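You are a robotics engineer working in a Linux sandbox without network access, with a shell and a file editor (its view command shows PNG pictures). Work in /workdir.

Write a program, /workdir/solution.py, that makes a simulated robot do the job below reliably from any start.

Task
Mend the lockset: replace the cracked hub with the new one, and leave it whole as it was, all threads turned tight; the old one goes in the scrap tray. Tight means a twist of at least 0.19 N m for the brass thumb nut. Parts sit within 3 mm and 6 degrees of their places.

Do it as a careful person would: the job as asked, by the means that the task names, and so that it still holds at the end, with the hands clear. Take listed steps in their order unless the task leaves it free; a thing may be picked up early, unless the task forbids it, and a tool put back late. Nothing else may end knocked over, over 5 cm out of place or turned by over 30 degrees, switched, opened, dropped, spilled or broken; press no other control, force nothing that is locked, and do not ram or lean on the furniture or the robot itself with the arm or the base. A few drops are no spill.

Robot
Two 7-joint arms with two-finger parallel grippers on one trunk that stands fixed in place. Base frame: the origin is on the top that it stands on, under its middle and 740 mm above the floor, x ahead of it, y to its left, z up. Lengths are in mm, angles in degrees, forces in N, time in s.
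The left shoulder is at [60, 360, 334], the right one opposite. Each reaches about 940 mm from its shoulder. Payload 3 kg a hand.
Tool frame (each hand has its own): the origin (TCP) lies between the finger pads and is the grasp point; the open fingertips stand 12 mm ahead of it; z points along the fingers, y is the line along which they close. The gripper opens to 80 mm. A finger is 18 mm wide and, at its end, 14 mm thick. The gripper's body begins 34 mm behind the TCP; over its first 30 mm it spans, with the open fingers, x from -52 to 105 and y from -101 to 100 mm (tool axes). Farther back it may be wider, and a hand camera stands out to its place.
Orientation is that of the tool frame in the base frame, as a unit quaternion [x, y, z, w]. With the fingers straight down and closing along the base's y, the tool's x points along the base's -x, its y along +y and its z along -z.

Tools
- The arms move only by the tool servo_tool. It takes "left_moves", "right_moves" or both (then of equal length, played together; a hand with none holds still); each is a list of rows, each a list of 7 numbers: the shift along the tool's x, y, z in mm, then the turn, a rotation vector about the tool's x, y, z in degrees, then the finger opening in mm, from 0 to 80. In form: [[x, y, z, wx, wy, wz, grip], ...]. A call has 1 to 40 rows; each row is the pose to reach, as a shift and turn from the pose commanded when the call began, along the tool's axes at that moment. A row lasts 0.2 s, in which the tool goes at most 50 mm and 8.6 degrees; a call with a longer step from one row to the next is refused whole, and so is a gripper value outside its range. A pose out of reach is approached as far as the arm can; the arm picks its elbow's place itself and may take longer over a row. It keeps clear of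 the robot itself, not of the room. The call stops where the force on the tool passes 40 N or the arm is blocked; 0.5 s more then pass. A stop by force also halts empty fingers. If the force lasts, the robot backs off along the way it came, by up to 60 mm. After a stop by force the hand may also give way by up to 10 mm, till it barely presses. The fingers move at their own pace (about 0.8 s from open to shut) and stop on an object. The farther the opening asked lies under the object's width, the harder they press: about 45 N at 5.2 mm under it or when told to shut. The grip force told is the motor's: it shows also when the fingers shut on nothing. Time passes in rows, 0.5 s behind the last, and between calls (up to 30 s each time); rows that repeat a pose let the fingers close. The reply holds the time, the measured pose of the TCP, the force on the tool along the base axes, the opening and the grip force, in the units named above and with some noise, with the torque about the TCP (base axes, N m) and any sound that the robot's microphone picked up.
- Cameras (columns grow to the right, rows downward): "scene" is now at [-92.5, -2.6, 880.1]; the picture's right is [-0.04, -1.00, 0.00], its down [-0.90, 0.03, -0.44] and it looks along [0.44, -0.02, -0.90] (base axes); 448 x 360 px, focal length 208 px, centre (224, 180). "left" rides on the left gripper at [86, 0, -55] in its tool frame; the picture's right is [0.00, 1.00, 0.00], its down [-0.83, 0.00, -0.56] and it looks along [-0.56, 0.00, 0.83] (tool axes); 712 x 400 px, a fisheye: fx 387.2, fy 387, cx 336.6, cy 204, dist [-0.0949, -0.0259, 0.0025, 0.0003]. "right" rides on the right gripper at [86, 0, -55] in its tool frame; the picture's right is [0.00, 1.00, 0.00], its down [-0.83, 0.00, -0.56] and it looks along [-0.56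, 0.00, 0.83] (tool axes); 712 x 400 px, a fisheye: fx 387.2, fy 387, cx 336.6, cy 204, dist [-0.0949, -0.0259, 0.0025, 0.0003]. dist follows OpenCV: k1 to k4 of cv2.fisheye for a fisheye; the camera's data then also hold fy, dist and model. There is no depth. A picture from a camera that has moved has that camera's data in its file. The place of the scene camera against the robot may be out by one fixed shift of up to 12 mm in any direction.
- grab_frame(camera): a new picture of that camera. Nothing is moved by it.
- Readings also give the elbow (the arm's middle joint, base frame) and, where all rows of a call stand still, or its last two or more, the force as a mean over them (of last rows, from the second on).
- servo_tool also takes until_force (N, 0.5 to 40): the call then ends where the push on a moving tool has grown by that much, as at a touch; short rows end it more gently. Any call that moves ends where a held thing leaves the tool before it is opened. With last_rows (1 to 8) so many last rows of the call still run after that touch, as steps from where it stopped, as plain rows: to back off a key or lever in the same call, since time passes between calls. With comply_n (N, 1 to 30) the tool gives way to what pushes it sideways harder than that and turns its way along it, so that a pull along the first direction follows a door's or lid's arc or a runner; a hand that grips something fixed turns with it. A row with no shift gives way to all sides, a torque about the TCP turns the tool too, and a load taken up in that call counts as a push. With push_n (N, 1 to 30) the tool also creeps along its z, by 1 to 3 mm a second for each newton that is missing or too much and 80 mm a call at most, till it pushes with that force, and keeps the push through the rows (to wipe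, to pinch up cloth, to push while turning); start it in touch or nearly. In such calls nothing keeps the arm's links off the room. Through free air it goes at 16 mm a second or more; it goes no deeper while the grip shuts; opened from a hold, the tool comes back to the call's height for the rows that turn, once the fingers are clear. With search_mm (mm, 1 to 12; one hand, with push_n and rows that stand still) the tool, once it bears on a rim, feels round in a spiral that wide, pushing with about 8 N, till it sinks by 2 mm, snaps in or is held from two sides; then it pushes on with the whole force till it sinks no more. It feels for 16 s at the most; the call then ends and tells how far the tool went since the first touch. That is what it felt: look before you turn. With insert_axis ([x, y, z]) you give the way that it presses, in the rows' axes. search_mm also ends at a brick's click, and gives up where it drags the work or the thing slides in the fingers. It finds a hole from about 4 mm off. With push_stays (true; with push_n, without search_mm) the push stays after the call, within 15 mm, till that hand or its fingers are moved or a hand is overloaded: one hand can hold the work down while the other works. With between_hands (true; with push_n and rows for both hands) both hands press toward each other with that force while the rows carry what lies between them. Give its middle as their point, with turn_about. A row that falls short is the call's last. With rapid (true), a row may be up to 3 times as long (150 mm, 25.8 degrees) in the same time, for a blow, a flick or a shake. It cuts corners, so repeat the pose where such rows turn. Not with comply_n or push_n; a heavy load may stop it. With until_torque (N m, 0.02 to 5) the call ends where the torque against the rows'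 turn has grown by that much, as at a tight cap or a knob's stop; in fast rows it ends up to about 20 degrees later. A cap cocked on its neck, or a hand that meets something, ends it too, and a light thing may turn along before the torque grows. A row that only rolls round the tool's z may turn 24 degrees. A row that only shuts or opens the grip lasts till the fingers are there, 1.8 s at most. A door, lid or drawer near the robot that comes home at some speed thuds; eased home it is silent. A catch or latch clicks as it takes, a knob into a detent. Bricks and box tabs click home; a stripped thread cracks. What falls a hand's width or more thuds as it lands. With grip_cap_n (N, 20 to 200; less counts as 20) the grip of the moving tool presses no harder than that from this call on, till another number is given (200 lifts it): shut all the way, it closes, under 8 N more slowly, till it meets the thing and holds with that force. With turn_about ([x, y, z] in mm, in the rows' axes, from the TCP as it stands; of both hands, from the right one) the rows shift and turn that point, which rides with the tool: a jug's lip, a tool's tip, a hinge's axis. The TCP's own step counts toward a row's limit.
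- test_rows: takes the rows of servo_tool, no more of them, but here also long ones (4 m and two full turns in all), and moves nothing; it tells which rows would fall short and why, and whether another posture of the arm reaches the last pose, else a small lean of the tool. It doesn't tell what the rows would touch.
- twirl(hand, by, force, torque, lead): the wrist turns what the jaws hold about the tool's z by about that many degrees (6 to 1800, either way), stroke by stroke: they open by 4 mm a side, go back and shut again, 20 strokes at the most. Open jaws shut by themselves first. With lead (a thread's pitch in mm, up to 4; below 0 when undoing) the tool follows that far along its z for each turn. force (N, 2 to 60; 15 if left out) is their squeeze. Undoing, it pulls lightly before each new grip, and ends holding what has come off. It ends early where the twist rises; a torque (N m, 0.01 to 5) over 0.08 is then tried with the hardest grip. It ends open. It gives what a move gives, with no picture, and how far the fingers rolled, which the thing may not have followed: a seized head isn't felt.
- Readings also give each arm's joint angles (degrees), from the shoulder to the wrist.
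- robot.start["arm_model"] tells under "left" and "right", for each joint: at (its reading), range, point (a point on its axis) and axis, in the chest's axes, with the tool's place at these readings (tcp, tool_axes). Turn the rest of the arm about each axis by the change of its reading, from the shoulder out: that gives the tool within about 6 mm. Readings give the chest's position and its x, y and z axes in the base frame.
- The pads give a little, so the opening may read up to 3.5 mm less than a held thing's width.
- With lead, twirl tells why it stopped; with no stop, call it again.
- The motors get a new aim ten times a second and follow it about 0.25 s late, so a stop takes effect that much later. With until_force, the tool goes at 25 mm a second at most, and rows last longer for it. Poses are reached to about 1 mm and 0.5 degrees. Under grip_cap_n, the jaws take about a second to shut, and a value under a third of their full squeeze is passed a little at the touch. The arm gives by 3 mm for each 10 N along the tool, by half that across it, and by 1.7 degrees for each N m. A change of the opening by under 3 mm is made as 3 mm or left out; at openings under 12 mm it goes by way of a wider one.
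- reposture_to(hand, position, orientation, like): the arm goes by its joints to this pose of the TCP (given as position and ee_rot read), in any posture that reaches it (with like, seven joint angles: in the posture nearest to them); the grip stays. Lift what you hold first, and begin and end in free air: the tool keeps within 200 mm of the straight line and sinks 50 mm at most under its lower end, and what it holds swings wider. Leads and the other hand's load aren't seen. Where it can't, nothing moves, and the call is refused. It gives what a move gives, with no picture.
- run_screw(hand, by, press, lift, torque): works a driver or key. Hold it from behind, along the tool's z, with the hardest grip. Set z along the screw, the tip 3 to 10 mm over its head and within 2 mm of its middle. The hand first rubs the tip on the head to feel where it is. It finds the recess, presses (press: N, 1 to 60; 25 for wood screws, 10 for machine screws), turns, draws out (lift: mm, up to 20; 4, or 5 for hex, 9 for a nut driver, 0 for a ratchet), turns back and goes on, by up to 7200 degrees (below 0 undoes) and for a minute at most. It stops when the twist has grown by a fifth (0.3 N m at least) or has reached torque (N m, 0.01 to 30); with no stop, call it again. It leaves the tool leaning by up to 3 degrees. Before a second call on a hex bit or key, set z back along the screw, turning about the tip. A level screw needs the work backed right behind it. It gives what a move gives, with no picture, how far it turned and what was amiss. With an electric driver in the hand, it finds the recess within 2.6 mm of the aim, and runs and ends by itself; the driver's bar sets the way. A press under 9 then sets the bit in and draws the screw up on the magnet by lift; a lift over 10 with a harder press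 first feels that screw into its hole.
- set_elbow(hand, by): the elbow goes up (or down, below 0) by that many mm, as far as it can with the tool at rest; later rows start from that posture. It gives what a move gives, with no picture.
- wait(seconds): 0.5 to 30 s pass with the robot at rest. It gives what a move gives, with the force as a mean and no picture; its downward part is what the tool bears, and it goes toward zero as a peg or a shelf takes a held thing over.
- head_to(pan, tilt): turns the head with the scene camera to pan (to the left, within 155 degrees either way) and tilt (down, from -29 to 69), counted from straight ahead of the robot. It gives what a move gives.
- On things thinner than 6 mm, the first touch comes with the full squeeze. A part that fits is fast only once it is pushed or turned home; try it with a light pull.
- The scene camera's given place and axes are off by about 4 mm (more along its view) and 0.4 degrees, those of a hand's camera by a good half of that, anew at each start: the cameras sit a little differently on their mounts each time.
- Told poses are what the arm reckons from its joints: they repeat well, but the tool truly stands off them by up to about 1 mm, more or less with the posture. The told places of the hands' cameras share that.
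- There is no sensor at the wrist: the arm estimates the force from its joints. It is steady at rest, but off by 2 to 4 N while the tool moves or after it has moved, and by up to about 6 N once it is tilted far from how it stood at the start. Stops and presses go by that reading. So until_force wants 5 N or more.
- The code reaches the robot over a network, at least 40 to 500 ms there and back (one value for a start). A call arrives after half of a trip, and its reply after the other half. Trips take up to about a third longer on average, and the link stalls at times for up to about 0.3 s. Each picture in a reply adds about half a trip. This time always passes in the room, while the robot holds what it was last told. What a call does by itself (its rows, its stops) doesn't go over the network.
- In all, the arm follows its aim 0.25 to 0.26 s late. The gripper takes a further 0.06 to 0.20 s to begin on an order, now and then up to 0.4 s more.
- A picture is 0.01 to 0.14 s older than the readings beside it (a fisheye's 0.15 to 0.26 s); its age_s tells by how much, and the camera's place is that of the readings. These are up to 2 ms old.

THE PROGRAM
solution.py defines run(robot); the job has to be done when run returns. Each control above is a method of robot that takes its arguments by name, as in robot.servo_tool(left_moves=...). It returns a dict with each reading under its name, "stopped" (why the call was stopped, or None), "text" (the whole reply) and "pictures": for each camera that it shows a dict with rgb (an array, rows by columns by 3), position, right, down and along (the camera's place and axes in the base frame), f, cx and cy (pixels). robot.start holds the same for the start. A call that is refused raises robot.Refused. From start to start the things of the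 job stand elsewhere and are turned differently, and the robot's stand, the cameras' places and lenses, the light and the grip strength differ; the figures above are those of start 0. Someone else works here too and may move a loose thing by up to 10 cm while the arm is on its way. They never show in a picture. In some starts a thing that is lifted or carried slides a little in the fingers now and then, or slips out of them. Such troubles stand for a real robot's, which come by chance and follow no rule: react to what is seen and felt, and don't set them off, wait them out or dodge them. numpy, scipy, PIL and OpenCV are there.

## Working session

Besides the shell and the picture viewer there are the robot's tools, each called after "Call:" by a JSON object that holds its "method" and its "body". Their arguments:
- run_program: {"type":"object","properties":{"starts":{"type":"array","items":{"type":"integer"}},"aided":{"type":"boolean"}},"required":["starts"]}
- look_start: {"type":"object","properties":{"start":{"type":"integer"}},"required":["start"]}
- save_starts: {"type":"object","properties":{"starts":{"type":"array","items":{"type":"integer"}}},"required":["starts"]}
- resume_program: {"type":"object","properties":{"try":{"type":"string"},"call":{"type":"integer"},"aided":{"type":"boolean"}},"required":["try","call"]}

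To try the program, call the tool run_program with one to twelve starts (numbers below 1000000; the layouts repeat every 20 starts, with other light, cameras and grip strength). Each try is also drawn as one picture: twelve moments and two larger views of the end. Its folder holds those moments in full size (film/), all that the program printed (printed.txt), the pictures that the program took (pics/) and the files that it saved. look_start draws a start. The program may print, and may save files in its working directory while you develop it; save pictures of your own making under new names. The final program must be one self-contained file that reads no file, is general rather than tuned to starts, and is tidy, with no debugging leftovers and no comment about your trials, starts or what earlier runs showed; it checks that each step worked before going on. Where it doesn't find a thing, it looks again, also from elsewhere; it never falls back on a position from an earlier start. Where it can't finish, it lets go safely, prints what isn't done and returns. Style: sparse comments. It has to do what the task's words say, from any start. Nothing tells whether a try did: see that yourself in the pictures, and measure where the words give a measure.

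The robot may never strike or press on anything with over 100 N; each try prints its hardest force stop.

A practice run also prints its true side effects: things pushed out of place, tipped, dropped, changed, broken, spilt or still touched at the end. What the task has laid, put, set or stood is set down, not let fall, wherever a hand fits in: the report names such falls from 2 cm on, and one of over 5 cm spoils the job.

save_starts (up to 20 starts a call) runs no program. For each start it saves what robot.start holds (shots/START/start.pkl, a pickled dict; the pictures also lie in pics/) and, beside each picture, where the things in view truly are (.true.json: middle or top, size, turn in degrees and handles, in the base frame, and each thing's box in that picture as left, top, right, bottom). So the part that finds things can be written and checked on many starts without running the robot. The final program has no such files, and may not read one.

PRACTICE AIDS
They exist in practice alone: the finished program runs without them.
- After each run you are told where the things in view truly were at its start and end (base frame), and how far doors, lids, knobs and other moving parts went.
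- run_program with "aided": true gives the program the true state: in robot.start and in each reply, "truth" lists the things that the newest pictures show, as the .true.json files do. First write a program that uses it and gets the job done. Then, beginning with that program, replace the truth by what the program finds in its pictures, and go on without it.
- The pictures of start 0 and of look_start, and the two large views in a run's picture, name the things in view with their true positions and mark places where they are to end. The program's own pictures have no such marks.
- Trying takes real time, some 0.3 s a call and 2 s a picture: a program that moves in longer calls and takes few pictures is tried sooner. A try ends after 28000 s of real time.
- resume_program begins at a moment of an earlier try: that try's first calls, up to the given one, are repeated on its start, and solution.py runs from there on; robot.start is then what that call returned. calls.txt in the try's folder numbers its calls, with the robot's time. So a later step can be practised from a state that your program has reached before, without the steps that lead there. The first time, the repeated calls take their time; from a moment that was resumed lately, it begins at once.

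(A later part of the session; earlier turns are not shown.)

```bash
cd /workdir; for i in 2 3 4 5 6 7 8 9; do echo "#### $i"; grep -nE 'Trying|Stopped|While|force|left the tool|thud|sound' runs/011_start$i/printed.txt | grep -v until_force | cut -c1-230; grep -nE 'passed|40 N' runs/011_start$i/printed.txt | cut -c1-230; done
```

```text
#### 2
106:[80] 164s r twirl  {'force': 30, 'by': -900, 'lead': -0.8} [ 410.2   58.5   67.6 -133.8    0.3   -0. ] j7 -191 F [-1.6, -0.6, 2.4] w 24.1 26.6 it has come off its thread and is still held 
139:[110] 254s r twirl  {'force': 30, 'by': -900, 'lead': -0.8} [ 338.5  180.6   66.8 -122.8    0.2   -0. ] j7 -189 F [-2.0, 0.2, -1.7] w 23.8 25.7 it has come off its thread and is still held 
292:[230] 401s r servo 3  [372.4 240.1  84.7  90.    0.2  -0.2] j7 -55 F [-0.8, 0.2, 0.8] w 0.0 32.4 stopped in row 3 (right hand): the held thing left the tool;  
293:Trying again: the nut slipped out of the fingers.
308:[242] 413s r servo 3  [380.1 243.5  84.9  90.2  -0.    0.3] j7 -55 F [-0.5, 1.0, -1.1] w 0.0 32.8 stopped in row 3 (right hand): the held thing left the tool;  
309:Trying again: the nut slipped out of the fingers.
321:Trying again: the right hand fell short of its goal.
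326:Trying again: the right hand fell short of its goal.
331:Stopped: the right hand fell short of its goal. Not done: put a nut on, tighten it, put a nut on, tighten it, fit the rose, fit the knob.
#### 3
106:[80] 168s r twirl  {'force': 30, 'by': -900, 'lead': -0.8} [411.   58.5  68.6 -80.    0.3  -0.4] j7 -193 F [-1.6, -0.2, 0.1] w 24.1 27.9 it has come off its thread and is still held 
140:[111] 257s r twirl  {'force': 30, 'by': -900, 'lead': -0.8} [338.9 181.1  68.4 -70.7   0.1  -0.3] j7 -193 F [0.0, -1.5, -0.8] w 23.8 28.1 it has come off its thread and is still held 
316:[248] 474s r twirl  {'force': 30, 'by': 90, 'torque': 0.28, 'lead': 0.8} [412.   57.9  60.6   1.4   0.3  -0.1] j7 50 F [0.1, -1.3, 1.2] w 37.8 0.1  
324:[256] 507s r twirl  {'force': 30, 'by': 90, 'torque': 0.28, 'lead': 0.8} [411.9  57.9  59.1 -63.6   0.2  -0.1] j7 108 F [-1.5, -0.4, 1.3] w 37.8 0.0  
332:[264] 536s r twirl  {'force': 30, 'by': 90, 'torque': 0.28, 'lead': 0.8} [411.3  58.3  58.  142.3   0.1  -0.1] j7 -69 F [-0.3, -1.3, 0.2] w 37.8 0.0  
338:[270] 558s r twirl  {'force': 30, 'by': 90, 'torque': 0.28, 'lead': 0.8} [411.2  58.   57.5  51.7   0.3  -0.1] j7 10 F [-0.2, -1.4, -0.8] w 37.8 0.0  
344:[276] 578s r twirl  {'force': 30, 'by': 90, 'torque': 0.28, 'lead': 0.8} [410.8  58.1  57.8 166.4  -0.1   0. ] j7 -90 F [0.0, -2.4, -0.2] w 37.8 0.0  
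350:[282] 604s r twirl  {'force': 30, 'by': 90, 'torque': 0.28, 'lead': 0.8} [411.2  58.   56.8 -14.1   0.    0.2] j7 66 F [-0.2, -1.6, 0.2] w 37.8 0.1 the twist at the wrist rose to the torque asked for 
393:[316] 663s r twirl  {'force': 30, 'by': 90, 'torque': 0.28, 'lead': 0.8} [338.8 180.1  60.6 169.1  -0.   -0.2] j7 -83 F [0.2, -0.8, -0.7] w 38.2 0.0  
399:[322] 682s r twirl  {'force': 30, 'by': 90, 'torque': 0.28, 'lead': 0.8} [338.5 180.2  60.2 137.2  -0.2  -0.2] j7 -54 F [-0.5, -1.2, -0.1] w 37.8 0.1  
409:[332] 719s r twirl  {'force': 30, 'by': 90, 'torque': 0.28, 'lead': 0.8} [339.  180.5  58.8 151.1  -0.   -0. ] j7 -66 F [-0.8, -2.5, -1.7] w 37.8 0.0  
#### 4
106:[80] 156s r twirl  {'force': 30, 'by': -900, 'lead': -0.8} [412.2 157.8  67.2 -80.8   0.1   0.2] j7 -193 F [-0.7, -0.6, -0.2] w 24.1 27.3 it has come off its thread and is still held 
140:[111] 241s r twirl  {'force': 30, 'by': -900, 'lead': -0.8} [339.8 279.8  67.1 -73.9  -0.1   0.1] j7 -193 F [-0.2, -2.2, -1.0] w 23.8 29.1 it has come off its thread and is still held 
160:[128] 268s r servo 5  [253.1 237.6  86.7 179.8  -0.5   0. ] j7 -86 F [-0.3, -0.8, 0.2] w 0.0 29.7 stopped in row 5 (right hand): the held thing left the tool;  
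161:Trying again: the cover slipped out of the fingers.
278:[220] 375s r servo 1  [252.6 236.9  29.1 179.4   0.1  -0.1] j7 -83 F [-0.1, -1.4, 1.9] w 17.9 37.7 stopped in row 1 (right hand): the force on the tool passed its limit at 40 N (the readings are from after the stop);  
283:Trying again: the cover has slid in the fingers.
357:[282] 461s r twirl  {'force': 30, 'by': 90, 'torque': 0.28, 'lead': 0.8} [415.9 157.3  60.8  18.5   0.1   0.2] j7 41 F [0.0, -0.1, 1.4] w 38.0 0.1  
365:Trying again: the nut does not sit as it should.
387:[309] 533s r twirl  {'force': 30, 'by': 90, 'torque': 0.28, 'lead': 0.8} [ 416.3  159.    56.1 -172.5   -0.     0.3] j7 -107 F [-1.5, 0.2, 0.7] w 37.8 0.1 the twist at the wrist rose to the torque asked for 
433:[344] 580s r twirl  {'force': 30, 'by': 90, 'torque': 0.28, 'lead': 0.8} [343.  280.9  62.2 138.1   0.2   0.2] j7 -57 F [-0.7, -2.4, 2.0] w 38.2 0.1  
445:[356] 620s r twirl  {'force': 30, 'by': 90, 'torque': 0.28, 'lead': 0.8} [343.  280.8  59.7 122.5   0.2   0. ] j7 -43 F [-0.7, -2.3, 0.8] w 38.1 0.1  
453:[364] 646s r twirl  {'force': 30, 'by': 90, 'torque': 0.28, 'lead': 0.8} [343.5 280.8  59.  113.6   0.1  -0.1] j7 -35 F [-0.9, 0.0, -0.3] w 37.7 0.0  
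459:[370] 664s r twirl  {'force': 30, 'by': 90, 'torque': 0.28, 'lead': 0.8} [343.2 280.6  59.  149.3   0.1   0.2] j7 -67 F [-0.3, -1.2, 1.0] w 38.0 0.0  
465:[376] 689s r twirl  {'force': 30, 'by': 90, 'torque': 0.28, 'lead': 0.8} [343.3 280.7  58.4  97.5   0.6   0.2] j7 -21 F [-0.4, 0.3, 0.6] w 37.7 0.1 the twist at the wrist rose to the torque asked for 
278:[220] 375s r servo 1  [252.6 236.9  29.1 179.4   0.1  -0.1] j7 -83 F [-0.1, -1.4, 1.9] w 17.9 37.7 stopped in row 1 (right hand): the force on the tool passed its limit at 40 N (the readings are from after the stop);  
#### 5
106:[80] 163s r twirl  {'force': 30, 'by': -900, 'lead': -0.8} [361.4   8.8  67.6 -71.2   0.2   0.1] j7 -194 F [0.9, -0.5, -0.3] w 23.6 30.1 it has come off its thread and is still held 
140:[111] 254s r twirl  {'force': 30, 'by': -900, 'lead': -0.8} [289.3 131.4  67.3 -60.    0.   -0. ] j7 -194 F [1.1, -0.6, -1.3] w 24.2 26.3 it has come off its thread and is still held 
329:[263] 496s r twirl  {'force': 30, 'by': 90, 'torque': 0.28, 'lead': 0.8} [361.5   9.6  57.8  70.6   0.3  -0.1] j7 1 F [0.3, -0.5, -0.6] w 37.7 0.0 the twist at the wrist rose to the torque asked for 
379:[303] 567s r twirl  {'force': 30, 'by': 90, 'torque': 0.28, 'lead': 0.8} [290.4 132.3  59.7 144.5   0.    0.5] j7 -53 F [0.7, -0.2, -1.0] w 37.7 0.0  
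387:Trying again: the nut does not sit as it should.
397:[318] 596s r twirl  {'force': 30, 'by': 90, 'torque': 0.28, 'lead': 0.8} [292.5 130.9  57.8 -35.3  -0.1   0.1] j7 102 F [0.8, 0.4, -0.8] w 37.8 0.0  
409:[330] 644s r twirl  {'force': 30, 'by': 90, 'torque': 0.28, 'lead': 0.8} [291.  131.1  56.4 176.    0.    0.5] j7 -82 F [0.9, -0.5, -0.2] w 37.8 0.1 the twist at the wrist rose to the torque asked for 
415:Trying again: the nut does not sit as it should.
425:[343] 670s r twirl  {'force': 30, 'by': 90, 'torque': 0.28, 'lead': 0.8} [290.3 132.1  57.5  77.7   0.2  -0. ] j7 4 F [0.7, -0.7, -0.3] w 37.7 0.0 the twist at the wrist rose to the torque asked for 
111:[85] 175s r servo 14 {'until_force': 9} [324.7 -49.5  26.3  89.8  -0.1  -0.1] j7 -7 F [0.3, -0.7, 0.4] w 23.5 37.9 stopped in row 14 (right hand): the force on the tool passed its limit at 40 N (the readings are from after the
145:[116] 266s r servo 14 {'until_force': 9} [428.8 -18.3  26.4  90.2  -0.2  -0.2] j7 -22 F [0.0, 0.1, -0.9] w 24.0 37.1 stopped in row 14 (right hand): the force on the tool passed its limit at 40 N (the readings are from after t
#### 6
106:[80] 155s r twirl  {'force': 30, 'by': -900, 'lead': -0.8} [411.9   8.3  67.5 -80.1   0.   -0. ] j7 -194 F [-2.2, -1.9, -3.5] w 23.9 27.3 it has come off its thread and is still held 
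140:[111] 240s r twirl  {'force': 30, 'by': -900, 'lead': -0.8} [339.7 128.8  67.6 -67.4   0.   -0. ] j7 -194 F [-2.0, -2.5, -3.7] w 23.6 27.0 it has come off its thread and is still held 
322:[254] 416s r twirl  {'force': 30, 'by': 90, 'torque': 0.28, 'lead': 0.8} [412.5   8.   62.1 -35.2   0.1  -0. ] j7 82 F [-0.4, 0.1, -1.5] w 37.6 0.1  
328:[260] 446s r twirl  {'force': 30, 'by': 90, 'torque': 0.28, 'lead': 0.8} [412.5   8.1  61.6 -53.2  -0.3   0. ] j7 94 F [-1.4, -1.1, -0.7] w 38.0 0.1  
334:[266] 466s r twirl  {'force': 30, 'by': 90, 'torque': 0.28, 'lead': 0.8} [411.7   8.5  61.8 113.1   0.1  -0.1] j7 -48 F [-1.0, -0.1, -1.1] w 37.6 0.1  
340:[272] 484s r twirl  {'force': 30, 'by': 90, 'torque': 0.28, 'lead': 0.8} [411.7   7.9  61.8 156.2  -0.1   0.2] j7 -85 F [-0.6, 0.6, -3.2] w 37.6 0.1  
383:[306] 526s r twirl  {'force': 30, 'by': 90, 'torque': 0.28, 'lead': 0.8} [339.1 130.8  62.3 -40.3  -0.2   0.1] j7 100 F [-1.9, -0.8, -2.1] w 37.6 0.1  
391:Trying again: the nut does not sit as it should.
407:[325] 554s r twirl  {'force': 30, 'by': 90, 'torque': 0.28, 'lead': 0.8} [411.9   6.6  57.7 -52.8  -0.3  -0.3] j7 94 F [-2.9, -0.9, -2.2] w 37.6 0.0  
415:[333] 583s r twirl  {'force': 30, 'by': 90, 'torque': 0.28, 'lead': 0.8} [412.1   8.1  57.  102.6  -0.2  -0. ] j7 -38 F [-0.2, 0.9, -1.6] w 38.4 0.1  
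423:[341] 618s r twirl  {'force': 30, 'by': 90, 'torque': 0.28, 'lead': 0.8} [411.7   7.6  56.  142.8  -0.2  -0.3] j7 -71 F [0.5, -0.5, -3.4] w 37.6 0.0 the twist at the wrist rose to the torque asked for 
429:Trying again: the nut does not sit as it should.
439:[354] 641s r twirl  {'force': 30, 'by': 90, 'torque': 0.28, 'lead': 0.8} [411.5   7.3  57.9  79.6   0.2  -0. ] j7 -17 F [-1.3, -0.6, -2.0] w 37.6 0.1 the twist at the wrist rose to the torque asked for 
#### 7
106:[80] 192s r twirl  {'force': 30, 'by': -900, 'lead': -0.8} [411.6 109.3  67.4 -76.9  -0.1  -0.1] j7 -194 F [-2.3, -0.2, -2.4] w 23.6 28.6 it has come off its thread and is still held 
140:[111] 290s r twirl  {'force': 30, 'by': -900, 'lead': -0.8} [338.9 230.5  67.2 -69.1   0.   -0.2] j7 -194 F [-0.8, -1.8, -2.2] w 23.6 28.8 it has come off its thread and is still held 
328:[262] 589s r twirl  {'force': 30, 'by': 90, 'torque': 0.28, 'lead': 0.8} [412.1 109.8  57.1  73.7   0.    0.2] j7 -7 F [-1.5, -0.6, -1.3] w 37.7 0.1 the twist at the wrist rose to the torque asked for 
385:[310] 715s r twirl  {'force': 30, 'by': 90, 'torque': 0.28, 'lead': 0.8} [340.2 231.3  57.2 107.2   0.3   0. ] j7 -25 F [-2.4, -0.5, -1.5] w 37.7 0.1 the twist at the wrist rose to the torque asked for 
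#### 8
106:[80] 165s r twirl  {'force': 30, 'by': -900, 'lead': -0.8} [412.7 107.8  66.6 -78.6  -0.3  -0. ] j7 -193 F [0.7, -0.1, -0.7] w 23.8 26.7 it has come off its thread and is still held 
140:[111] 253s r twirl  {'force': 30, 'by': -900, 'lead': -0.8} [340.8 230.5  67.3 -69.9   0.1   0.2] j7 -194 F [-0.2, -1.5, -1.1] w 23.8 26.4 it has come off its thread and is still held 
330:[264] 497s r twirl  {'force': 30, 'by': 90, 'torque': 0.28, 'lead': 0.8} [412.7 108.4  57.3  73.2  -0.1   0.1] j7 -6 F [0.3, 0.2, -1.7] w 37.7 0.1 the twist at the wrist rose to the torque asked for 
387:[312] 605s r twirl  {'force': 30, 'by': 90, 'torque': 0.28, 'lead': 0.8} [339.  230.6  58.2 101.8   0.4   0.1] j7 -20 F [1.3, -2.0, -2.3] w 37.7 0.0 the twist at the wrist rose to the torque asked for 
111:[85] 177s r servo 14 {'until_force': 9} [405.   48.4  26.2  89.8   0.1  -0.1] j7 -20 F [0.2, -0.5, -1.5] w 23.5 38.6 stopped in row 14 (right hand): the force on the tool passed its limit at 40 N (the readings are from after t
145:[116] 265s r servo 13 {'until_force': 9} [480.8  81.5  25.9  89.8   0.3  -0. ] j7 -26 F [-0.5, -1.6, -0.1] w 23.5 38.2 stopped in row 13 (right hand): the force on the tool passed its limit at 40 N (the readings are from after
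#### 9
106:[80] 164s r twirl  {'force': 30, 'by': -900, 'lead': -0.8} [411.2 159.7  68.1 -82.3   0.2  -0.1] j7 -192 F [0.8, -0.8, -2.1] w 24.2 26.8 it has come off its thread and is still held 
140:[111] 253s r twirl  {'force': 30, 'by': -900, 'lead': -0.8} [338.7 281.3  67.  -73.9   0.2   0. ] j7 -194 F [1.4, 2.4, -0.2] w 23.9 26.8 it has come off its thread and is still held 
318:[252] 442s r twirl  {'force': 30, 'by': 90, 'torque': 0.28, 'lead': 0.8} [410.7 159.9  61.9  86.1  -0.2   0.1] j7 -17 F [1.7, 0.8, -2.5] w 37.7 0.0  
330:[264] 494s r twirl  {'force': 30, 'by': 90, 'torque': 0.28, 'lead': 0.8} [410.8 159.8  58.9 -48.8  -0.3   0.4] j7 101 F [1.3, 0.4, -0.8] w 37.7 0.1  
338:[272] 522s r twirl  {'force': 30, 'by': 90, 'torque': 0.28, 'lead': 0.8} [410.4 160.1  57.9 160.7  -0.1   0.2] j7 -83 F [2.0, 1.7, -1.7] w 37.7 0.0  
344:[278] 548s r twirl  {'force': 30, 'by': 90, 'torque': 0.28, 'lead': 0.8} [410.8 158.9  57.6  79.3   0.    0.2] j7 -11 F [1.4, 2.0, -2.2] w 37.7 0.1 the twist at the wrist rose to the torque asked for 
387:[311] 606s r twirl  {'force': 30, 'by': 90, 'torque': 0.28, 'lead': 0.8} [339.9 281.6  60.4 -43.9  -0.1   0.1] j7 107 F [2.0, 1.2, -1.1] w 38.3 0.0  
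401:[325] 663s r twirl  {'force': 30, 'by': 90, 'torque': 0.28, 'lead': 0.8} [340.4 280.9  57.7 -48.    0.1  -0. ] j7 112 F [1.5, 1.1, -1.3] w 38.2 0.1  
407:[331] 690s r twirl  {'force': 30, 'by': 90, 'torque': 0.28, 'lead': 0.8} [339.5 281.3  56.9 103.8   0.2   0. ] j7 -24 F [0.9, 0.8, -1.5] w 37.7 0.0 the twist at the wrist rose to the torque asked for 
```

```bash
cd /workdir; sed -n 268,331p runs/011_start2/printed.txt | cut -c1-260
```

```text
[212] PIC right hub [374, 88, 35] -89 0; cover [374, 122, 83] -89 0; rose [375, -9, 18] -90 0; knob [475, 421, 57] -90 0; nut [479, 32, 19] -21 0; nut [374, 241, 19] -22 0; tray [455, -195, 23] -90 0
  * hold cover [ 0.43  0.06  0.   -0.22  0.    0.  ] 0.54 [ 0.01  0.06  0.6   0.26  0.26 -0.24] 0.76
[213] 383s r servo 1  [ 374.2  137.3   79.7 -179.4    0.    -0.1] j7 -148 F [1.5, -1.2, -3.8] w 17.7 42.2  
[214] 384s r servo 1  [373.1 137.3  77.5 180.    0.   -0. ] j7 -148 F [2.1, -2.0, -3.1] w 17.7 41.2  
[215] 384s r servo 1  [ 374.6  137.    76.5 -179.4    0.1    0. ] j7 -149 F [1.4, -2.3, -2.2] w 17.7 42.4  
[216] 385s r servo 1  [ 373.4  137.8   75.7 -179.4    0.1    0. ] j7 -148 F [1.6, -2.1, -2.9] w 17.7 42.2  
[217] 387s r servo 5 {'until_force': 11} [ 373.9  138.2   57.4 -179.5    0.1    0. ] j7 -150 F [0.4, -0.9, -1.8] w 17.7 42.4 stopped in row 5 (right hand): the force on the tool changed by as much as was asked;  
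  * insert cover [ 0.11  0.78 -0.2   0.03  0.11  0.  ]
[218] 388s r servo 1  [ 373.9  138.2   57.4 -179.5    0.1    0. ] j7 -150 F [0.5, -0.3, 1.2] w 31.6 0.1  
[219] 389s r servo 2  [ 373.7  137.5   85.  -179.5    0.1    0. ] j7 -148 F [0.4, -0.3, 0.1] w 31.6 0.1  
[220] 390s r servo 3  [373.6 137.7  84.7 180.   -0.3  -0. ] j7 -147 F [0.3, 0.2, 0.2] w 31.6 0.1  
[221] PIC right hub [374, 88, 35] -89 0; cover [375, 121, 49] -89 0; rose [375, -9, 18] -90 0; knob [475, 421, 57] -90 0; nut [479, 32, 19] -21 0; nut [374, 241, 19] -22 0; tray [455, -195, 23] -90 0
  * confirm cover [374.46 121.09  40.     0.04   0.     0.  ] [ 0.77  0.73  0.   -0.17  0.    0.  ] 0.52
=== STEP 12 fit ['nut'] after call 221
[222] 394s r servo 14  [410.5  60.4  85.2  90.4   0.2   0.2] j7 -76 F [-0.7, 0.6, 0.8] w 31.6 0.0  
[223] PIC right hub [374, 88, 35] -89 0; cover [375, 121, 49] -89 0; rose [375, -9, 18] -90 0; knob [475, 421, 57] -90 0; nut [479, 32, 19] -21 0; nut [374, 241, 19] -22 0; tray [455, -195, 23] -90 0
  * peg stud [409.52  59.03  43.     0.21   0.     0.  ] [-0.38 -0.46  0.    0.    0.    0.  ] 0.89
[224] 396s r servo 7  [373.  239.3  84.1  90.   -0.1   0.1] j7 -55 F [-0.7, -1.6, -0.4] w 31.6 0.0  
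[225] PIC right hub [374, 88, 35] -89 0; cover [375, 121, 49] -89 0; rose [375, -9, 18] -90 0; knob [475, 421, 57] -90 0; nut [479, 32, 19] -21 0; nut [374, 241, 19] -22 0; tray [455, -195, 23] -90 0
  * locate nut [372.96 240.74  12.     0.     0.     0.  ] [-0.94  0.64  0.    0.    0.    0.  ] 0.97
[226] 397s r servo 1  [373.7 241.4  47.   90.   -0.2   0.1] j7 -56 F [-0.6, -0.1, 3.6] w 31.6 0.0  
[227] 398s r servo 1  [372.4 239.9  43.7  90.    0.2  -0.3] j7 -56 F [-0.3, 0.5, 2.6] w 31.6 0.1  
[228] 399s r servo 4 {'until_force': 10} [372.4 240.6  26.7  90.    0.2  -0.2] j7 -56 F [0.2, -0.8, 1.9] w 31.6 0.0  
[229] 400s r servo 1  [372.4 240.6  26.5  90.    0.2  -0.2] j7 -56 F [0.1, -0.6, 1.9] w 23.8 42.2  
[230] 401s r servo 3  [372.4 240.1  84.7  90.    0.2  -0.2] j7 -55 F [-0.8, 0.2, 0.8] w 0.0 32.4 stopped in row 3 (right hand): the held thing left the tool;  
Trying again: the nut slipped out of the fingers.
[231] 402s r servo 1  [372.5 240.2  84.5  90.    0.2  -0.2] j7 -55 F [-0.7, 0.4, 1.0] w 9.9 0.1  
[232] 404s r servo 7  [409.3  59.   85.2  90.2   0.1   0.2] j7 -76 F [-1.4, 2.8, 0.7] w 9.9 0.1  
[233] PIC right hub [374, 88, 35] -89 0; cover [375, 121, 49] -89 0; rose [375, -9, 18] -90 0; knob [475, 421, 57] -90 0; nut [479, 32, 19] -21 0; nut [381, 243, 19] -11 0; tray [455, -195, 23] -90 0
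  * peg stud [409.61  58.96  43.     0.21   0.     0.  ] [-0.29 -0.54  0.    0.    0.    0.  ] 0.84
[234] 406s r servo 7  [372.7 240.3  83.9  90.2   0.   -0.2] j7 -56 F [0.0, -0.1, -1.3] w 33.1 0.1  
[235] PIC right hub [374, 88, 35] -89 0; cover [375, 121, 49] -89 0; rose [375, -9, 18] -90 0; knob [475, 421, 57] -90 0; nut [479, 32, 19] -21 0; nut [381, 243, 19] -11 0; tray [455, -195, 23] -90 0
  * locate nut [380.16 242.86  12.    -0.     0.     0.  ] [7.76 2.62 0.   0.   0.   0.  ] 0.94
[236] 408s r servo 3  [380.4 242.6  85.6  90.2   0.   -0.2] j7 -56 F [-0.4, -0.4, 0.2] w 33.1 0.0  
[237] PIC right hub [374, 88, 35] -89 0; cover [375, 121, 49] -89 0; rose [375, -9, 18] -90 0; knob [475, 421, 57] -90 0; nut [479, 32, 19] -21 0; nut [381, 243, 19] -11 0; tray [455, -195, 23] -90 0
  * locate nut [380.1  243.52  12.    -0.     0.     0.  ] [-0.06  0.66  0.    0.    0.    0.  ] 0.99
[238] 409s r servo 1  [379.8 244.1  46.5  89.6   0.1  -0.1] j7 -56 F [0.3, 0.7, -0.3] w 33.1 0.0  
[239] 410s r servo 1  [379.9 242.8  43.5  90.1   0.1   0.4] j7 -57 F [0.8, 1.2, 0.3] w 33.1 0.1  
[240] 411s r servo 4 {'until_force': 10} [380.6 243.1  26.3  90.2  -0.    0.3] j7 -57 F [-0.1, 1.5, 2.0] w 33.1 0.1  
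[241] 412s r servo 1  [380.7 243.1  26.5  90.2  -0.    0.3] j7 -57 F [-0.2, 1.8, 2.1] w 23.5 42.4  
[242] 413s r servo 3  [380.1 243.5  84.9  90.2  -0.    0.3] j7 -55 F [-0.5, 1.0, -1.1] w 0.0 32.8 stopped in row 3 (right hand): the held thing left the tool;  
Trying again: the nut slipped out of the fingers.
[243] 414s r servo 1  [380.2 243.5  84.9  90.2  -0.    0.3] j7 -55 F [-0.4, 0.9, -1.0] w 9.9 0.2  
[244] 416s r servo 7  [409.   59.1  85.   90.2   0.1  -0.1] j7 -76 F [0.7, 0.9, -0.4] w 9.9 0.1  
[245] PIC right hub [374, 88, 35] -89 0; cover [375, 121, 49] -89 0; rose [375, -9, 18] -90 0; knob [475, 421, 57] -90 0; nut [479, 32, 19] -21 0; nut [361, 234, 25] -75 90; tray [455, -195, 23] -90 0
  * peg stud [409.37  59.02  43.     0.21   0.     0.  ] [-0.53 -0.48  0.    0.    0.    0.  ] 0.81
[246] 419s r servo 7  [380.8 243.9  84.6  90.2   0.   -0.2] j7 -56 F [0.7, 0.2, 1.1] w 33.1 0.1  
[247] PIC right hub [374, 88, 35] -89 0; cover [375, 121, 49] -89 0; rose [375, -9, 18] -90 0; knob [475, 421, 57] -90 0; nut [479, 32, 19] -21 0; nut [361, 234, 25] -75 90
  * locate nut [379.09 236.44  12.     0.     0.     0.  ] [-1.01 -7.49  0.    0.    0.    0.  ] 0.11
[248] 421s r servo 6  [380.5 174.1 240.5  89.7  -0.1   0.2] j7 -56 F [-0.7, -0.8, -0.9] w 33.1 0.0  
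[249] PIC right hub [374, 88, 35] -89 0; cover [375, 121, 49] -89 0; rose [375, -9, 18] -90 0; knob [475, 421, 57] -90 0; nut [479, 32, 19] -21 0; nut [361, 234, 25] -75 90; tray [455, -195, 23] -90 0
  * search nut [471.01 392.35  12.     0.     0.     0.  ] 0.53
[250] 423s r servo 9  [450.4 345.2 118.   90.2  -0.    0.2] j7 -37 F [0.2, -1.4, 0.2] w 33.1 0.1  
Trying again: the right hand fell short of its goal.
[251] 426s r servo 9  [409.8  59.9  84.4  90.2  -0.1   0.1] j7 -77 F [-2.8, 1.3, 2.0] w 33.1 0.0  
[252] PIC right hub [374, 88, 35] -89 0; cover [375, 121, 49] -89 0; rose [375, -9, 18] -90 0; knob [475, 421, 57] -90 0; nut [479, 32, 19] -21 0; nut [361, 234, 25] -75 90; tray [455, -195, 23] -90 0
  * peg stud [409.77  59.32  43.     0.21   0.     0.  ] [-0.14 -0.17  0.    0.    0.    0.  ] 0.9
[253] 429s r servo 10  [460.1 339.3  85.   90.    0.2  -0. ] j7 -36 F [-1.4, -0.6, -1.0] w 33.1 0.0  
Trying again: the right hand fell short of its goal.
[254] 432s r servo 9  [410.   59.4  86.5  90.2   0.1  -0.2] j7 -79 F [0.9, 0.9, -0.2] w 33.1 0.0  
[255] PIC right hub [374, 88, 35] -89 0; cover [375, 121, 49] -89 0; rose [375, -9, 18] -90 0; knob [475, 421, 57] -90 0; nut [479, 32, 19] -21 0; nut [361, 234, 25] -75 90; tray [455, -195, 23] -90 0
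  * peg stud [409.56  59.32  43.     0.21   0.     0.  ] [-0.34 -0.18  0.    0.    0.    0.  ] 0.97
[256] 434s r servo 10  [460.4 337.7  83.1  90.2  -0.2  -0.1] j7 -38 F [-1.8, 0.9, 1.0] w 33.1 0.1  
Stopped: the right hand fell short of its goal. Not done: put a nut on, tighten it, put a nut on, tighten it, fit the rose, fit the knob.
```

```bash
cd /workdir; sed -n 376,425p runs/011_start3/printed.txt | cut -c1-220
```

```text
[302] 630s r servo 1  [338.4 178.8  84.9  90.4  -0.1  -0.1] j7 -13 F [0.3, -0.6, -1.3] w 33.5 0.1  
[303] 631s r servo 3  [338.3 179.8  84.9  90.3  -0.1  -0.1] j7 -13 F [-0.7, -0.7, -1.4] w 33.5 0.0  
[304] PIC right hub [375, 87, 35] -88 0; cover [375, 120, 49] -90 0; rose [376, -7, 18] -90 0; knob [475, 422, 57] -90 0; nut [339, 180, 55] -74 0; nut [411, 58, 50] -115 0; tray [391, -163, 23] -169 0
  * confirm nut [338.68 179.46  48.     0.3    0.     0.  ] [0.04 0.11 0.   0.   0.   0.  ] 0.93
=== STEP 15 tighten ['nut'] after call 304
[305] 633s r servo 3  [339.6 178.7  84.8  90.3   0.2   0.2] j7 -14 F [-0.2, -0.4, -0.7] w 33.5 0.0  
[306] PIC right hub [375, 87, 35] -88 0; cover [375, 120, 49] -90 0; rose [376, -7, 18] -90 0; knob [475, 422, 57] -90 0; nut [339, 180, 55] -74 0; nut [411, 58, 50] -115 0; tray [391, -163, 23] -169 0
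  * locate nut [338.41 179.59  48.     0.3    0.     0.  ] [-0.28  0.12  0.    0.    0.    0.  ] 0.9
[307] 634s r servo 1  [338.1 180.2  80.   90.3   0.3   0.2] j7 -13 F [0.3, -0.6, -0.9] w 33.5 0.0  
[308] 636s r servo 4 {'until_force': 10} [338.6 179.6  62.3  90.3   0.2   0.2] j7 -13 F [0.4, -0.4, -0.5] w 33.5 0.0  
[309] 637s r servo 1  [338.5 179.8  62.5  90.3  -0.2   0.2] j7 -13 F [0.4, -0.9, -0.2] w 23.4 49.4  
[310] 639s r servo 6 {'until_torque': 0.2} [338.5 179.8  62.  -27.5  -0.1   0.1] j7 90 F [-1.7, -2.0, -1.4] w 23.4 49.0  
[311] 643s r servo 14  [ 338.   180.5   62.3 -102.1   -0.2   -0.3] j7 -163 F [-1.0, -0.8, -0.5] w 33.5 0.1  
[312] 649s r servo 13 {'until_torque': 0.2} [338.3 179.7  60.6 -10.    0.1   0.1] j7 75 F [0.4, -0.9, -3.1] w 24.1 49.3  
[313] 653s r servo 13  [ 338.1  180.3   62.1 -100.6    0.2   -0.3] j7 -164 F [-1.3, -1.3, -1.5] w 33.1 0.1  
[314] 654s r servo 13 {'until_torque': 0.2} [ 338.5  180.5   61.  -100.7   -0.2   -0.1] j7 -164 F [-0.2, -1.3, -0.8] w 23.8 49.1 stopped in row 2 (right hand): the torque grew by the amount asked;  
[315] 656s r servo 1  [ 338.5  180.5   60.9 -100.9   -0.2   -0.1] j7 -164 F [0.1, -0.7, -0.7] w 32.8 0.0  
[316] 663s r twirl  {'force': 30, 'by': 90, 'torque': 0.28, 'lead': 0.8} [338.8 180.1  60.6 169.1  -0.   -0.2] j7 -83 F [0.2, -0.8, -0.7] w 38.2 0.0  
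[317] 664s r servo 3  [ 338.5  179.9   60.9 -130.6   -0.1   -0.4] j7 -137 F [-1.3, -0.7, -0.7] w 33.1 0.0  
[318] 669s r servo 17 {'until_torque': 0.26} [338.3 180.1  60.8 169.1  -0.5  -0.3] j7 -82 F [0.7, -1.4, -0.1] w 24.1 49.3  
[319] 671s r servo 6  [338.3 180.2  60.8 -78.1  -0.1  -0.3] j7 -186 F [0.6, -2.1, -1.7] w 33.1 0.1  
[320] 673s r servo 14 {'until_torque': 0.2} [ 338.4  180.2   60.5 -132.8   -0.2   -0.2] j7 -135 F [-0.7, -1.3, -0.5] w 23.8 49.3 stopped in row 4 (right hand): the torque grew by the amount asked;  
[321] 674s r servo 1  [ 338.4  180.2   60.5 -132.8   -0.2   -0.2] j7 -135 F [-0.3, -1.1, -0.5] w 33.5 0.0  
[322] 682s r twirl  {'force': 30, 'by': 90, 'torque': 0.28, 'lead': 0.8} [338.5 180.2  60.2 137.2  -0.2  -0.2] j7 -54 F [-0.5, -1.2, -0.1] w 37.8 0.1  
[323] 684s r servo 3  [ 338.7  180.8   60.5 -162.4   -0.2   -0.3] j7 -108 F [-0.9, -1.2, -0.7] w 32.8 0.0  
[324] 689s r servo 17 {'until_torque': 0.26} [338.4 180.3  60.5 137.4  -0.4  -0.3] j7 -54 F [1.0, -1.2, -1.1] w 23.4 48.5  
[325] 691s r servo 7  [338.8 179.9  59.9 -81.5   0.   -0.3] j7 -182 F [-0.6, 0.3, -1.0] w 33.5 0.1  
[326] 697s r servo 14 {'until_torque': 0.2} [338.5 180.2  59.1  -9.4  -0.2  -0.2] j7 74 F [-0.3, -0.6, -0.4] w 23.8 48.8  
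[327] 700s r servo 13  [ 338.6  180.6   60.7 -100.1    0.2   -0. ] j7 -165 F [-0.3, 0.0, -0.8] w 33.5 0.1  
[328] 704s r servo 13 {'until_torque': 0.2} [338.8 180.1  58.3 -10.8   0.   -0. ] j7 75 F [-1.7, -0.2, -2.1] w 23.8 49.1  
[329] 709s r servo 13  [ 339.   180.5   58.9 -101.    -0.    -0.3] j7 -164 F [0.7, -0.9, -2.4] w 32.8 0.0  
[330] 710s r servo 13 {'until_torque': 0.2} [ 338.8  180.5   58.9 -119.1   -0.    -0.2] j7 -147 F [-0.7, -2.3, -1.4] w 23.8 48.7 stopped in row 4 (right hand): the torque grew by the amount asked;  
[331] 712s r servo 1  [ 338.8  180.5   58.8 -118.9   -0.1   -0.1] j7 -148 F [0.3, -1.5, -0.9] w 32.8 0.0  
[332] 719s r twirl  {'force': 30, 'by': 90, 'torque': 0.28, 'lead': 0.8} [339.  180.5  58.8 151.1  -0.   -0. ] j7 -66 F [-0.8, -2.5, -1.7] w 37.8 0.0  
[333] 720s r servo 3  [ 339.2  180.7   58.4 -148.6    0.1   -0.2] j7 -120 F [0.5, -0.5, 0.3] w 32.8 0.1  
[334] 726s r servo 17 {'until_torque': 0.26} [338.9 180.2  58.3 155.2  -0.1  -0.3] j7 -70 F [-2.0, -2.7, 0.3] w 23.8 48.9 stopped in row 17 (right hand): the torque grew by the amount asked;  
[335] 727s r servo 1  [338.9 180.3  58.3 155.2  -0.1  -0.3] j7 -70 F [-2.3, -1.3, -0.1] w 33.5 0.1  
[336] 728s r servo 2  [338.4 179.9  84.8 155.2  -0.1  -0.3] j7 -71 F [-1.7, -0.7, -2.2] w 33.5 0.0  
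[337] 731s r servo 11  [338.8 179.7  85.7  90.4  -0.    0.3] j7 -14 F [0.7, -1.8, -3.1] w 33.5 0.1  
[338] PIC right hub [375, 88, 35] -88 0; cover [375, 120, 49] -90 0; rose [376, -7, 18] -90 0; knob [475, 422, 57] -90 0; nut [339, 180, 52] -93 0; nut [411, 59, 50] -114 0; tray [391, -163, 23] -169 0
  * confirm nut [338.91 180.97  43.     0.3    0.     0.  ] [0.5  1.39 0.   0.   0.   0.  ] 0.75
=== STEP 16 fit ['rose'] after call 338
[339] 734s r servo 5  [375.7  87.4  85.1  90.5   0.   -0.2] j7 -21 F [-0.6, 0.3, -0.8] w 33.5 0.0  
[340] PIC right hub [375, 88, 35] -88 0; cover [375, 120, 49] -90 0; rose [376, -7, 18] -90 0; knob [475, 422, 57] -90 0; nut [339, 180, 52] -93 0; nut [411, 59, 50] -114 0; tray [391, -163, 23] -169 0
  * peg hub [375.04  88.04  16.     0.71   0.     0.  ] [ -0.51   1.02 -27.     0.41   0.     0.  ] 0.77
[341] 736s r servo 5  [375.8  -8.3  84.2  90.1   0.   -0.2] j7 -29 F [0.0, -0.8, -0.5] w 57.6 0.0  
[342] PIC right hub [375, 88, 35] -88 0; cover [375, 120, 49] -90 0; rose [376, -7, 18] -90 0; knob [475, 422, 57] -90 0; nut [339, 180, 52] -93 0; nut [411, 59, 50] -114 0; hub [391, -164, 35] -89 0; tray [391, -163, 23
  * locate rose [376.11  -7.92  12.     0.04   0.     0.  ] [0.3  0.24 0.   0.   0.   0.  ] 0.84
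[343] 737s r servo 1  [375.9  -7.6  46.4  90.1  -0.1  -0.2] j7 -24 F [-0.7, -1.1, -0.4] w 57.6 0.0  
[344] 738s r servo 1  [376.2  -8.1  43.4  90.2  -0.1   0.2] j7 -24 F [-0.8, -0.1, 0.3] w 57.6 0.1  
```

```bash
cd /workdir; sed -n 148,185p runs/011_start4/printed.txt | cut -c1-200; echo ...; sed -n 266,300p runs/011_start4/printed.txt | cut -c1-220
```

```text
=== STEP 6 strip ['cover'] after call 117
[118] 255s r servo 3  [297.6 340.8  84.6  89.    0.1   0.1] j7 -8 F [0.3, -1.3, 0.7] w 33.5 0.0  
[119] 256s r servo 1  [297.2 340.6  84.8  89.1   0.1   0.1] j7 -8 F [0.1, -1.8, 0.8] w 33.5 0.1  
[120] 259s r servo 14  [ 376.6  237.6   86.6 -179.9   -0.2    0.1] j7 -98 F [-0.2, 0.7, 0.6] w 33.5 0.0  
[121] PIC right hub [255, 56, 31] 36 0; cover [376, 219, 49] -90 0; rose [376, 93, 18] -90 0; knob [476, 520, 57] -90 0; nut [297, 341, 19] -44 0; nut [479, 122, 19] -83 0; hub [376, 188, 35] -90 0; t
  * locate cover [377.01 218.85  40.     0.01   0.     0.  ] [ 1.06 -0.87  0.    0.28  0.    0.  ] 0.63
[122] 260s r servo 1  [ 376.4  236.1   77.  -179.9   -0.2    0.1] j7 -98 F [-0.5, -0.3, 1.4] w 33.5 0.1  
[123] 261s r servo 1  [378.  236.   73.6 179.5   0.3  -0.5] j7 -97 F [-0.5, -2.3, 2.1] w 33.5 0.1  
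[124] 262s r servo 4 {'until_force': 10} [378.  235.5  57.  179.5   0.3  -0.5] j7 -97 F [1.5, -1.7, 1.3] w 33.5 0.1  
[125] 264s r servo 1  [378.1 235.6  57.3 179.5   0.3  -0.5] j7 -97 F [1.4, -1.5, 2.2] w 17.8 37.9  
[126] 265s r servo 4 {'until_force': 20} [377.6 235.5  74.8 179.5   0.3  -0.3] j7 -97 F [0.6, -1.3, -3.3] w 17.8 37.5  
[127] 266s r servo 1  [377.8 235.   85.  179.5   0.3  -0.5] j7 -98 F [1.1, -1.0, -3.0] w 17.8 38.1  
[128] 268s r servo 5  [253.1 237.6  86.7 179.8  -0.5   0. ] j7 -86 F [-0.3, -0.8, 0.2] w 0.0 29.7 stopped in row 5 (right hand): the held thing left the tool;  
Trying again: the cover slipped out of the fingers.
[129] 269s r servo 1  [253.2 237.6  86.5 179.8  -0.5   0. ] j7 -86 F [-0.3, -0.8, 0.2] w 10.0 0.0  
[130] 270s r servo 3  [252.4 236.9  85.5 179.8   0.1   0.1] j7 -86 F [0.6, -0.7, -0.5] w 32.0 0.0  
[131] PIC right hub [255, 56, 31] 36 0; lever [357, 210, 32] -90 0; cover [245, 221, 21] -90 0; rose [376, 93, 18] -90 0; knob [476, 520, 57] -90 0; nut [297, 341, 19] -44 0; nut [479, 122, 19] -83 0;
  * locate cover [245.99 220.67  12.    -0.27   0.     0.  ] [-5.81  0.31  0.   -0.04  0.    0.  ] 0.93
[132] 271s r servo 3  [245.7 237.9  84.9 179.8   0.1   0.1] j7 -85 F [-0.4, -1.3, -0.1] w 32.0 0.0  
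[133] PIC right hub [255, 56, 31] 36 0; lever [357, 210, 32] -90 0; cover [245, 221, 21] -90 0; rose [376, 93, 18] -90 0; knob [476, 520, 57] -90 0; nut [297, 341, 19] -44 0; nut [479, 122, 19] -83 0;
  * locate cover [246.52 220.93  12.    -0.27   0.     0.  ] [ 0.54  0.26  0.   -0.    0.    0.  ] 0.93
[134] 272s r servo 1  [246.3 238.6  49.2 179.9  -0.1  -0.2] j7 -83 F [-0.4, -1.0, 1.4] w 32.0 0.0  
[135] 273s r servo 1  [246.4 236.9  45.1 179.8  -0.1  -0.3] j7 -83 F [0.4, -0.4, 1.0] w 32.0 0.1  
[136] 274s r servo 4 {'until_force': 10} [246.5 237.6  29.3 179.8  -0.2  -0.3] j7 -82 F [0.2, -0.2, 1.9] w 32.0 0.0  
[137] 276s r servo 1  [246.6 237.5  29.3 179.9  -0.2   0.2] j7 -83 F [-0.1, -0.1, 2.4] w 17.8 38.1  
[138] 277s r servo 3  [246.3 237.   85.5 179.8   0.1   0.2] j7 -85 F [-0.5, -1.4, -5.5] w 17.8 37.7  
[139] 278s r servo 1  [252.  237.2  85.1 179.8  -0.3  -0.3] j7 -85 F [1.7, -0.9, -2.4] w 17.8 38.1  
[140] 281s r servo 13 {'until_force': 9} [252.5 237.5  29.6 179.7  -0.2  -0.3] j7 -83 F [0.1, -0.3, -2.2] w 17.8 38.3 stopped in row 13 (right hand): the force on the tool changed by as much as was as
  * touch [ 0.47  0.2   0.3  -0.07 -0.23 -0.34]
[141] 282s r servo 1  [252.5 237.6  29.6 179.7  -0.2  -0.3] j7 -83 F [-0.1, -0.5, 1.1] w 31.9 0.1  
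=== STEP 7 strip ['lever'] after call 141
[142] 283s r servo 3  [252.3 237.2  85.  179.7  -0.2  -0.3] j7 -85 F [0.8, -2.2, 0.0] w 31.9 0.1  
[143] 284s r servo 1  [252.6 237.3  85.3 179.7   0.2   0.2] j7 -86 F [-1.1, -1.0, -0.3] w 31.9 0.0  
[144] 287s r servo 14  [356.5 222.3  85.   89.8   0.    0.2] j7 -15 F [-1.3, -0.6, -0.6] w 21.8 0.1  
[145] PIC right hub [255, 56, 31] 36 0; lever [357, 210, 32] -90 0; cover [251, 221, 21] -90 0; rose [376, 93, 18] -90 0; knob [476, 520, 57] -90 0; nut [297, 341, 19] -44 0; nut [479, 122, 19] -83 0;
  * locate lever [357.6  234.12  26.     0.33   0.     0.  ] [ 1.08 -1.19  0.    0.6   0.    0.  ] 0.96
[146] 288s r servo 1  [357.9 221.8  61.4  90.2  -0.2  -0.3] j7 -15 F [1.3, -1.5, 1.7] w 21.8 0.0  
[147] 289s r servo 1  [357.4 220.4  57.5  90.1  -0.2  -0.2] j7 -14 F [-1.6, -1.6, 1.1] w 21.8 0.1  
...
[212] PIC right hub [375, 187, 35] 92 0; lever [357, 210, 32] -89 0; cover [251, 221, 21] -90 0; rose [376, 93, 18] -90 0; knob [476, 520, 57] -90 0; nut [297, 341, 19] -44 0; nut [479, 122, 19] -83 0; tray [382, -54, 23
  * confirm lever [357.45 234.78  26.     0.47   0.     0.  ] [0.5  0.04 0.   0.45 0.   0.  ] 0.93
=== STEP 11 fit ['cover'] after call 212
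[213] 367s r servo 4  [376.6 204.  124.8  89.8   0.2  -0. ] j7 -18 F [-0.3, 0.3, 0.2] w 22.2 0.1  
[214] PIC right hub [375, 187, 35] 92 0; lever [357, 210, 32] -89 0; cover [251, 221, 21] -90 0; rose [376, 93, 18] -90 0; knob [476, 520, 57] -90 0; nut [297, 341, 19] -44 0; nut [479, 122, 19] -83 0; tray [382, -54, 23
  * locate lock [376.22 219.47   0.     0.09   0.     0.  ] [-0.24  0.22  0.    0.06  0.    0.  ] 0.56
[215] 370s r servo 14  [252.8 238.2  85.3 179.4  -0.1  -0.1] j7 -85 F [0.9, -1.4, 1.3] w 32.2 0.1  
[216] PIC right hub [375, 187, 35] 92 0; lever [357, 210, 32] -89 0; cover [251, 221, 21] -90 0; rose [376, 93, 18] -90 0; knob [476, 520, 57] -90 0; nut [297, 341, 19] -44 0; nut [479, 122, 19] -83 0; tray [382, -54, 23
  * locate cover [251.76 220.23  12.    -0.43   0.     0.  ] [-0.81 -0.26  0.   -0.09  0.    0.  ] 0.94
[217] 372s r servo 1  [251.3 237.2  49.2 179.9  -0.1   0.3] j7 -84 F [-0.8, 0.7, 0.9] w 32.2 0.0  
[218] 372s r servo 1  [252.2 237.6  45.5 179.4  -0.1  -0.2] j7 -83 F [-0.3, 0.8, 1.7] w 32.2 0.1  
[219] 374s r servo 4 {'until_force': 10} [252.6 237.   29.6 179.4  -0.1  -0.2] j7 -83 F [0.0, -1.0, 2.7] w 32.2 0.1  
[220] 375s r servo 1  [252.6 236.9  29.1 179.4   0.1  -0.1] j7 -83 F [-0.1, -1.4, 1.9] w 17.9 37.7 stopped in row 1 (right hand): the force on the tool passed its limit at 40 N (the readings are from after the stop);  
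[221] 376s r servo 3  [252.3 236.8  85.6 179.4  -0.   -0.2] j7 -85 F [-1.1, -1.6, -4.7] w 17.8 37.5  
[222] 378s r servo 7  [376.9 236.3  91.6 179.9  -0.   -0.2] j7 -98 F [-0.7, 0.1, -2.8] w 17.8 38.5  
[223] PIC right hub [379, 186, 35] 92 0; cover [367, 219, 83] -90 0; rose [378, 92, 18] -90 0; knob [479, 519, 57] -90 0; nut [300, 340, 19] -44 0; nut [482, 121, 19] -83 0; hub [384, -54, 35] -90 0; tray [384, -54, 23] 
  * hold cover [-0.5   0.13  0.    0.2   0.    0.  ] 0.31 [-1.31 -0.6  -0.03 -0.03  0.58  0.21] 0.4
Trying again: the cover has slid in the fingers.
[224] 380s r servo 5  [253.2 237.   86.3 179.8   0.2   0.1] j7 -86 F [-0.7, -0.9, -2.9] w 17.8 38.4  
[225] 383s r servo 13 {'until_force': 9} [252.9 237.7  28.6 179.8   0.1   0.2] j7 -83 F [0.6, -1.4, -1.2] w 17.9 37.9 stopped in row 13 (right hand): the force on the tool changed by as much as was asked;  
  * touch [ 0.15  0.4  -0.5   0.04  0.12  0.23]
[226] 384s r servo 1  [252.8 237.7  28.7 179.8   0.1   0.2] j7 -83 F [0.4, -1.4, 0.7] w 31.9 0.1  
[227] 386s r servo 3  [252.8 237.5  84.5 179.8   0.1   0.2] j7 -86 F [-0.3, 0.1, 1.2] w 31.9 0.2  
[228] 386s r servo 1  [252.9 237.5  84.9 179.8   0.1   0.2] j7 -86 F [-0.4, -0.5, 0.9] w 31.9 0.0  
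[229] 390s r servo 14  [376.2 204.6 125.9  90.   -0.2   0.1] j7 -18 F [-1.2, 0.1, 0.5] w 31.9 0.0  
[230] PIC right hub [379, 186, 35] 92 0; lever [361, 209, 32] -90 0; cover [243, 221, 21] -90 0; rose [378, 92, 18] -90 0; knob [479, 519, 57] -90 0; nut [300, 340, 19] -44 0; nut [482, 121, 19] -83 0; tray [384, -54, 23
  * locate lock [379.71 218.12   0.    -0.05   0.     0.  ] [ 3.49 -1.35  0.   -0.14  0.    0.  ] 0.78
[231] 394s r servo 14  [251.4 238.1  84.7 180.   -0.2  -0.3] j7 -85 F [0.5, -1.3, 2.2] w 31.9 0.2  
[232] PIC right hub [379, 186, 35] 92 0; lever [361, 209, 32] -90 0; cover [243, 221, 21] -90 0; rose [378, 92, 18] -90 0; knob [479, 519, 57] -90 0; nut [300, 340, 19] -44 0; nut [482, 121, 19] -83 0; tray [384, -54, 23
  * locate cover [243.7  220.28  12.    -0.37   0.     0.  ] [-8.32 -0.43  0.   -0.14  0.    0.  ] 0.94
[233] 395s r servo 3  [244.9 237.   84.7 179.4   0.3   0.1] j7 -84 F [1.1, -0.7, 3.1] w 31.9 0.1  
[234] PIC right hub [379, 186, 35] 92 0; lever [361, 209, 32] -90 0; cover [243, 221, 21] -90 0; rose [378, 92, 18] -90 0; knob [479, 519, 57] -90 0; nut [300, 340, 19] -44 0; nut [482, 121, 19] -83 0; tray [384, -54, 23
  * locate cover [243.51 220.31  12.    -0.27   0.     0.  ] [-0.19  0.03  0.    0.1   0.    0.  ] 0.95
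[235] 396s r servo 1  [242.8 237.   50.  179.9  -0.2   0.1] j7 -83 F [0.4, 0.7, 2.4] w 31.9 0.0  
[236] 397s r servo 1  [243.7 237.4  44.9 179.9  -0.2   0.1] j7 -83 F [-1.4, 0.1, 0.4] w 31.9 0.1  
```

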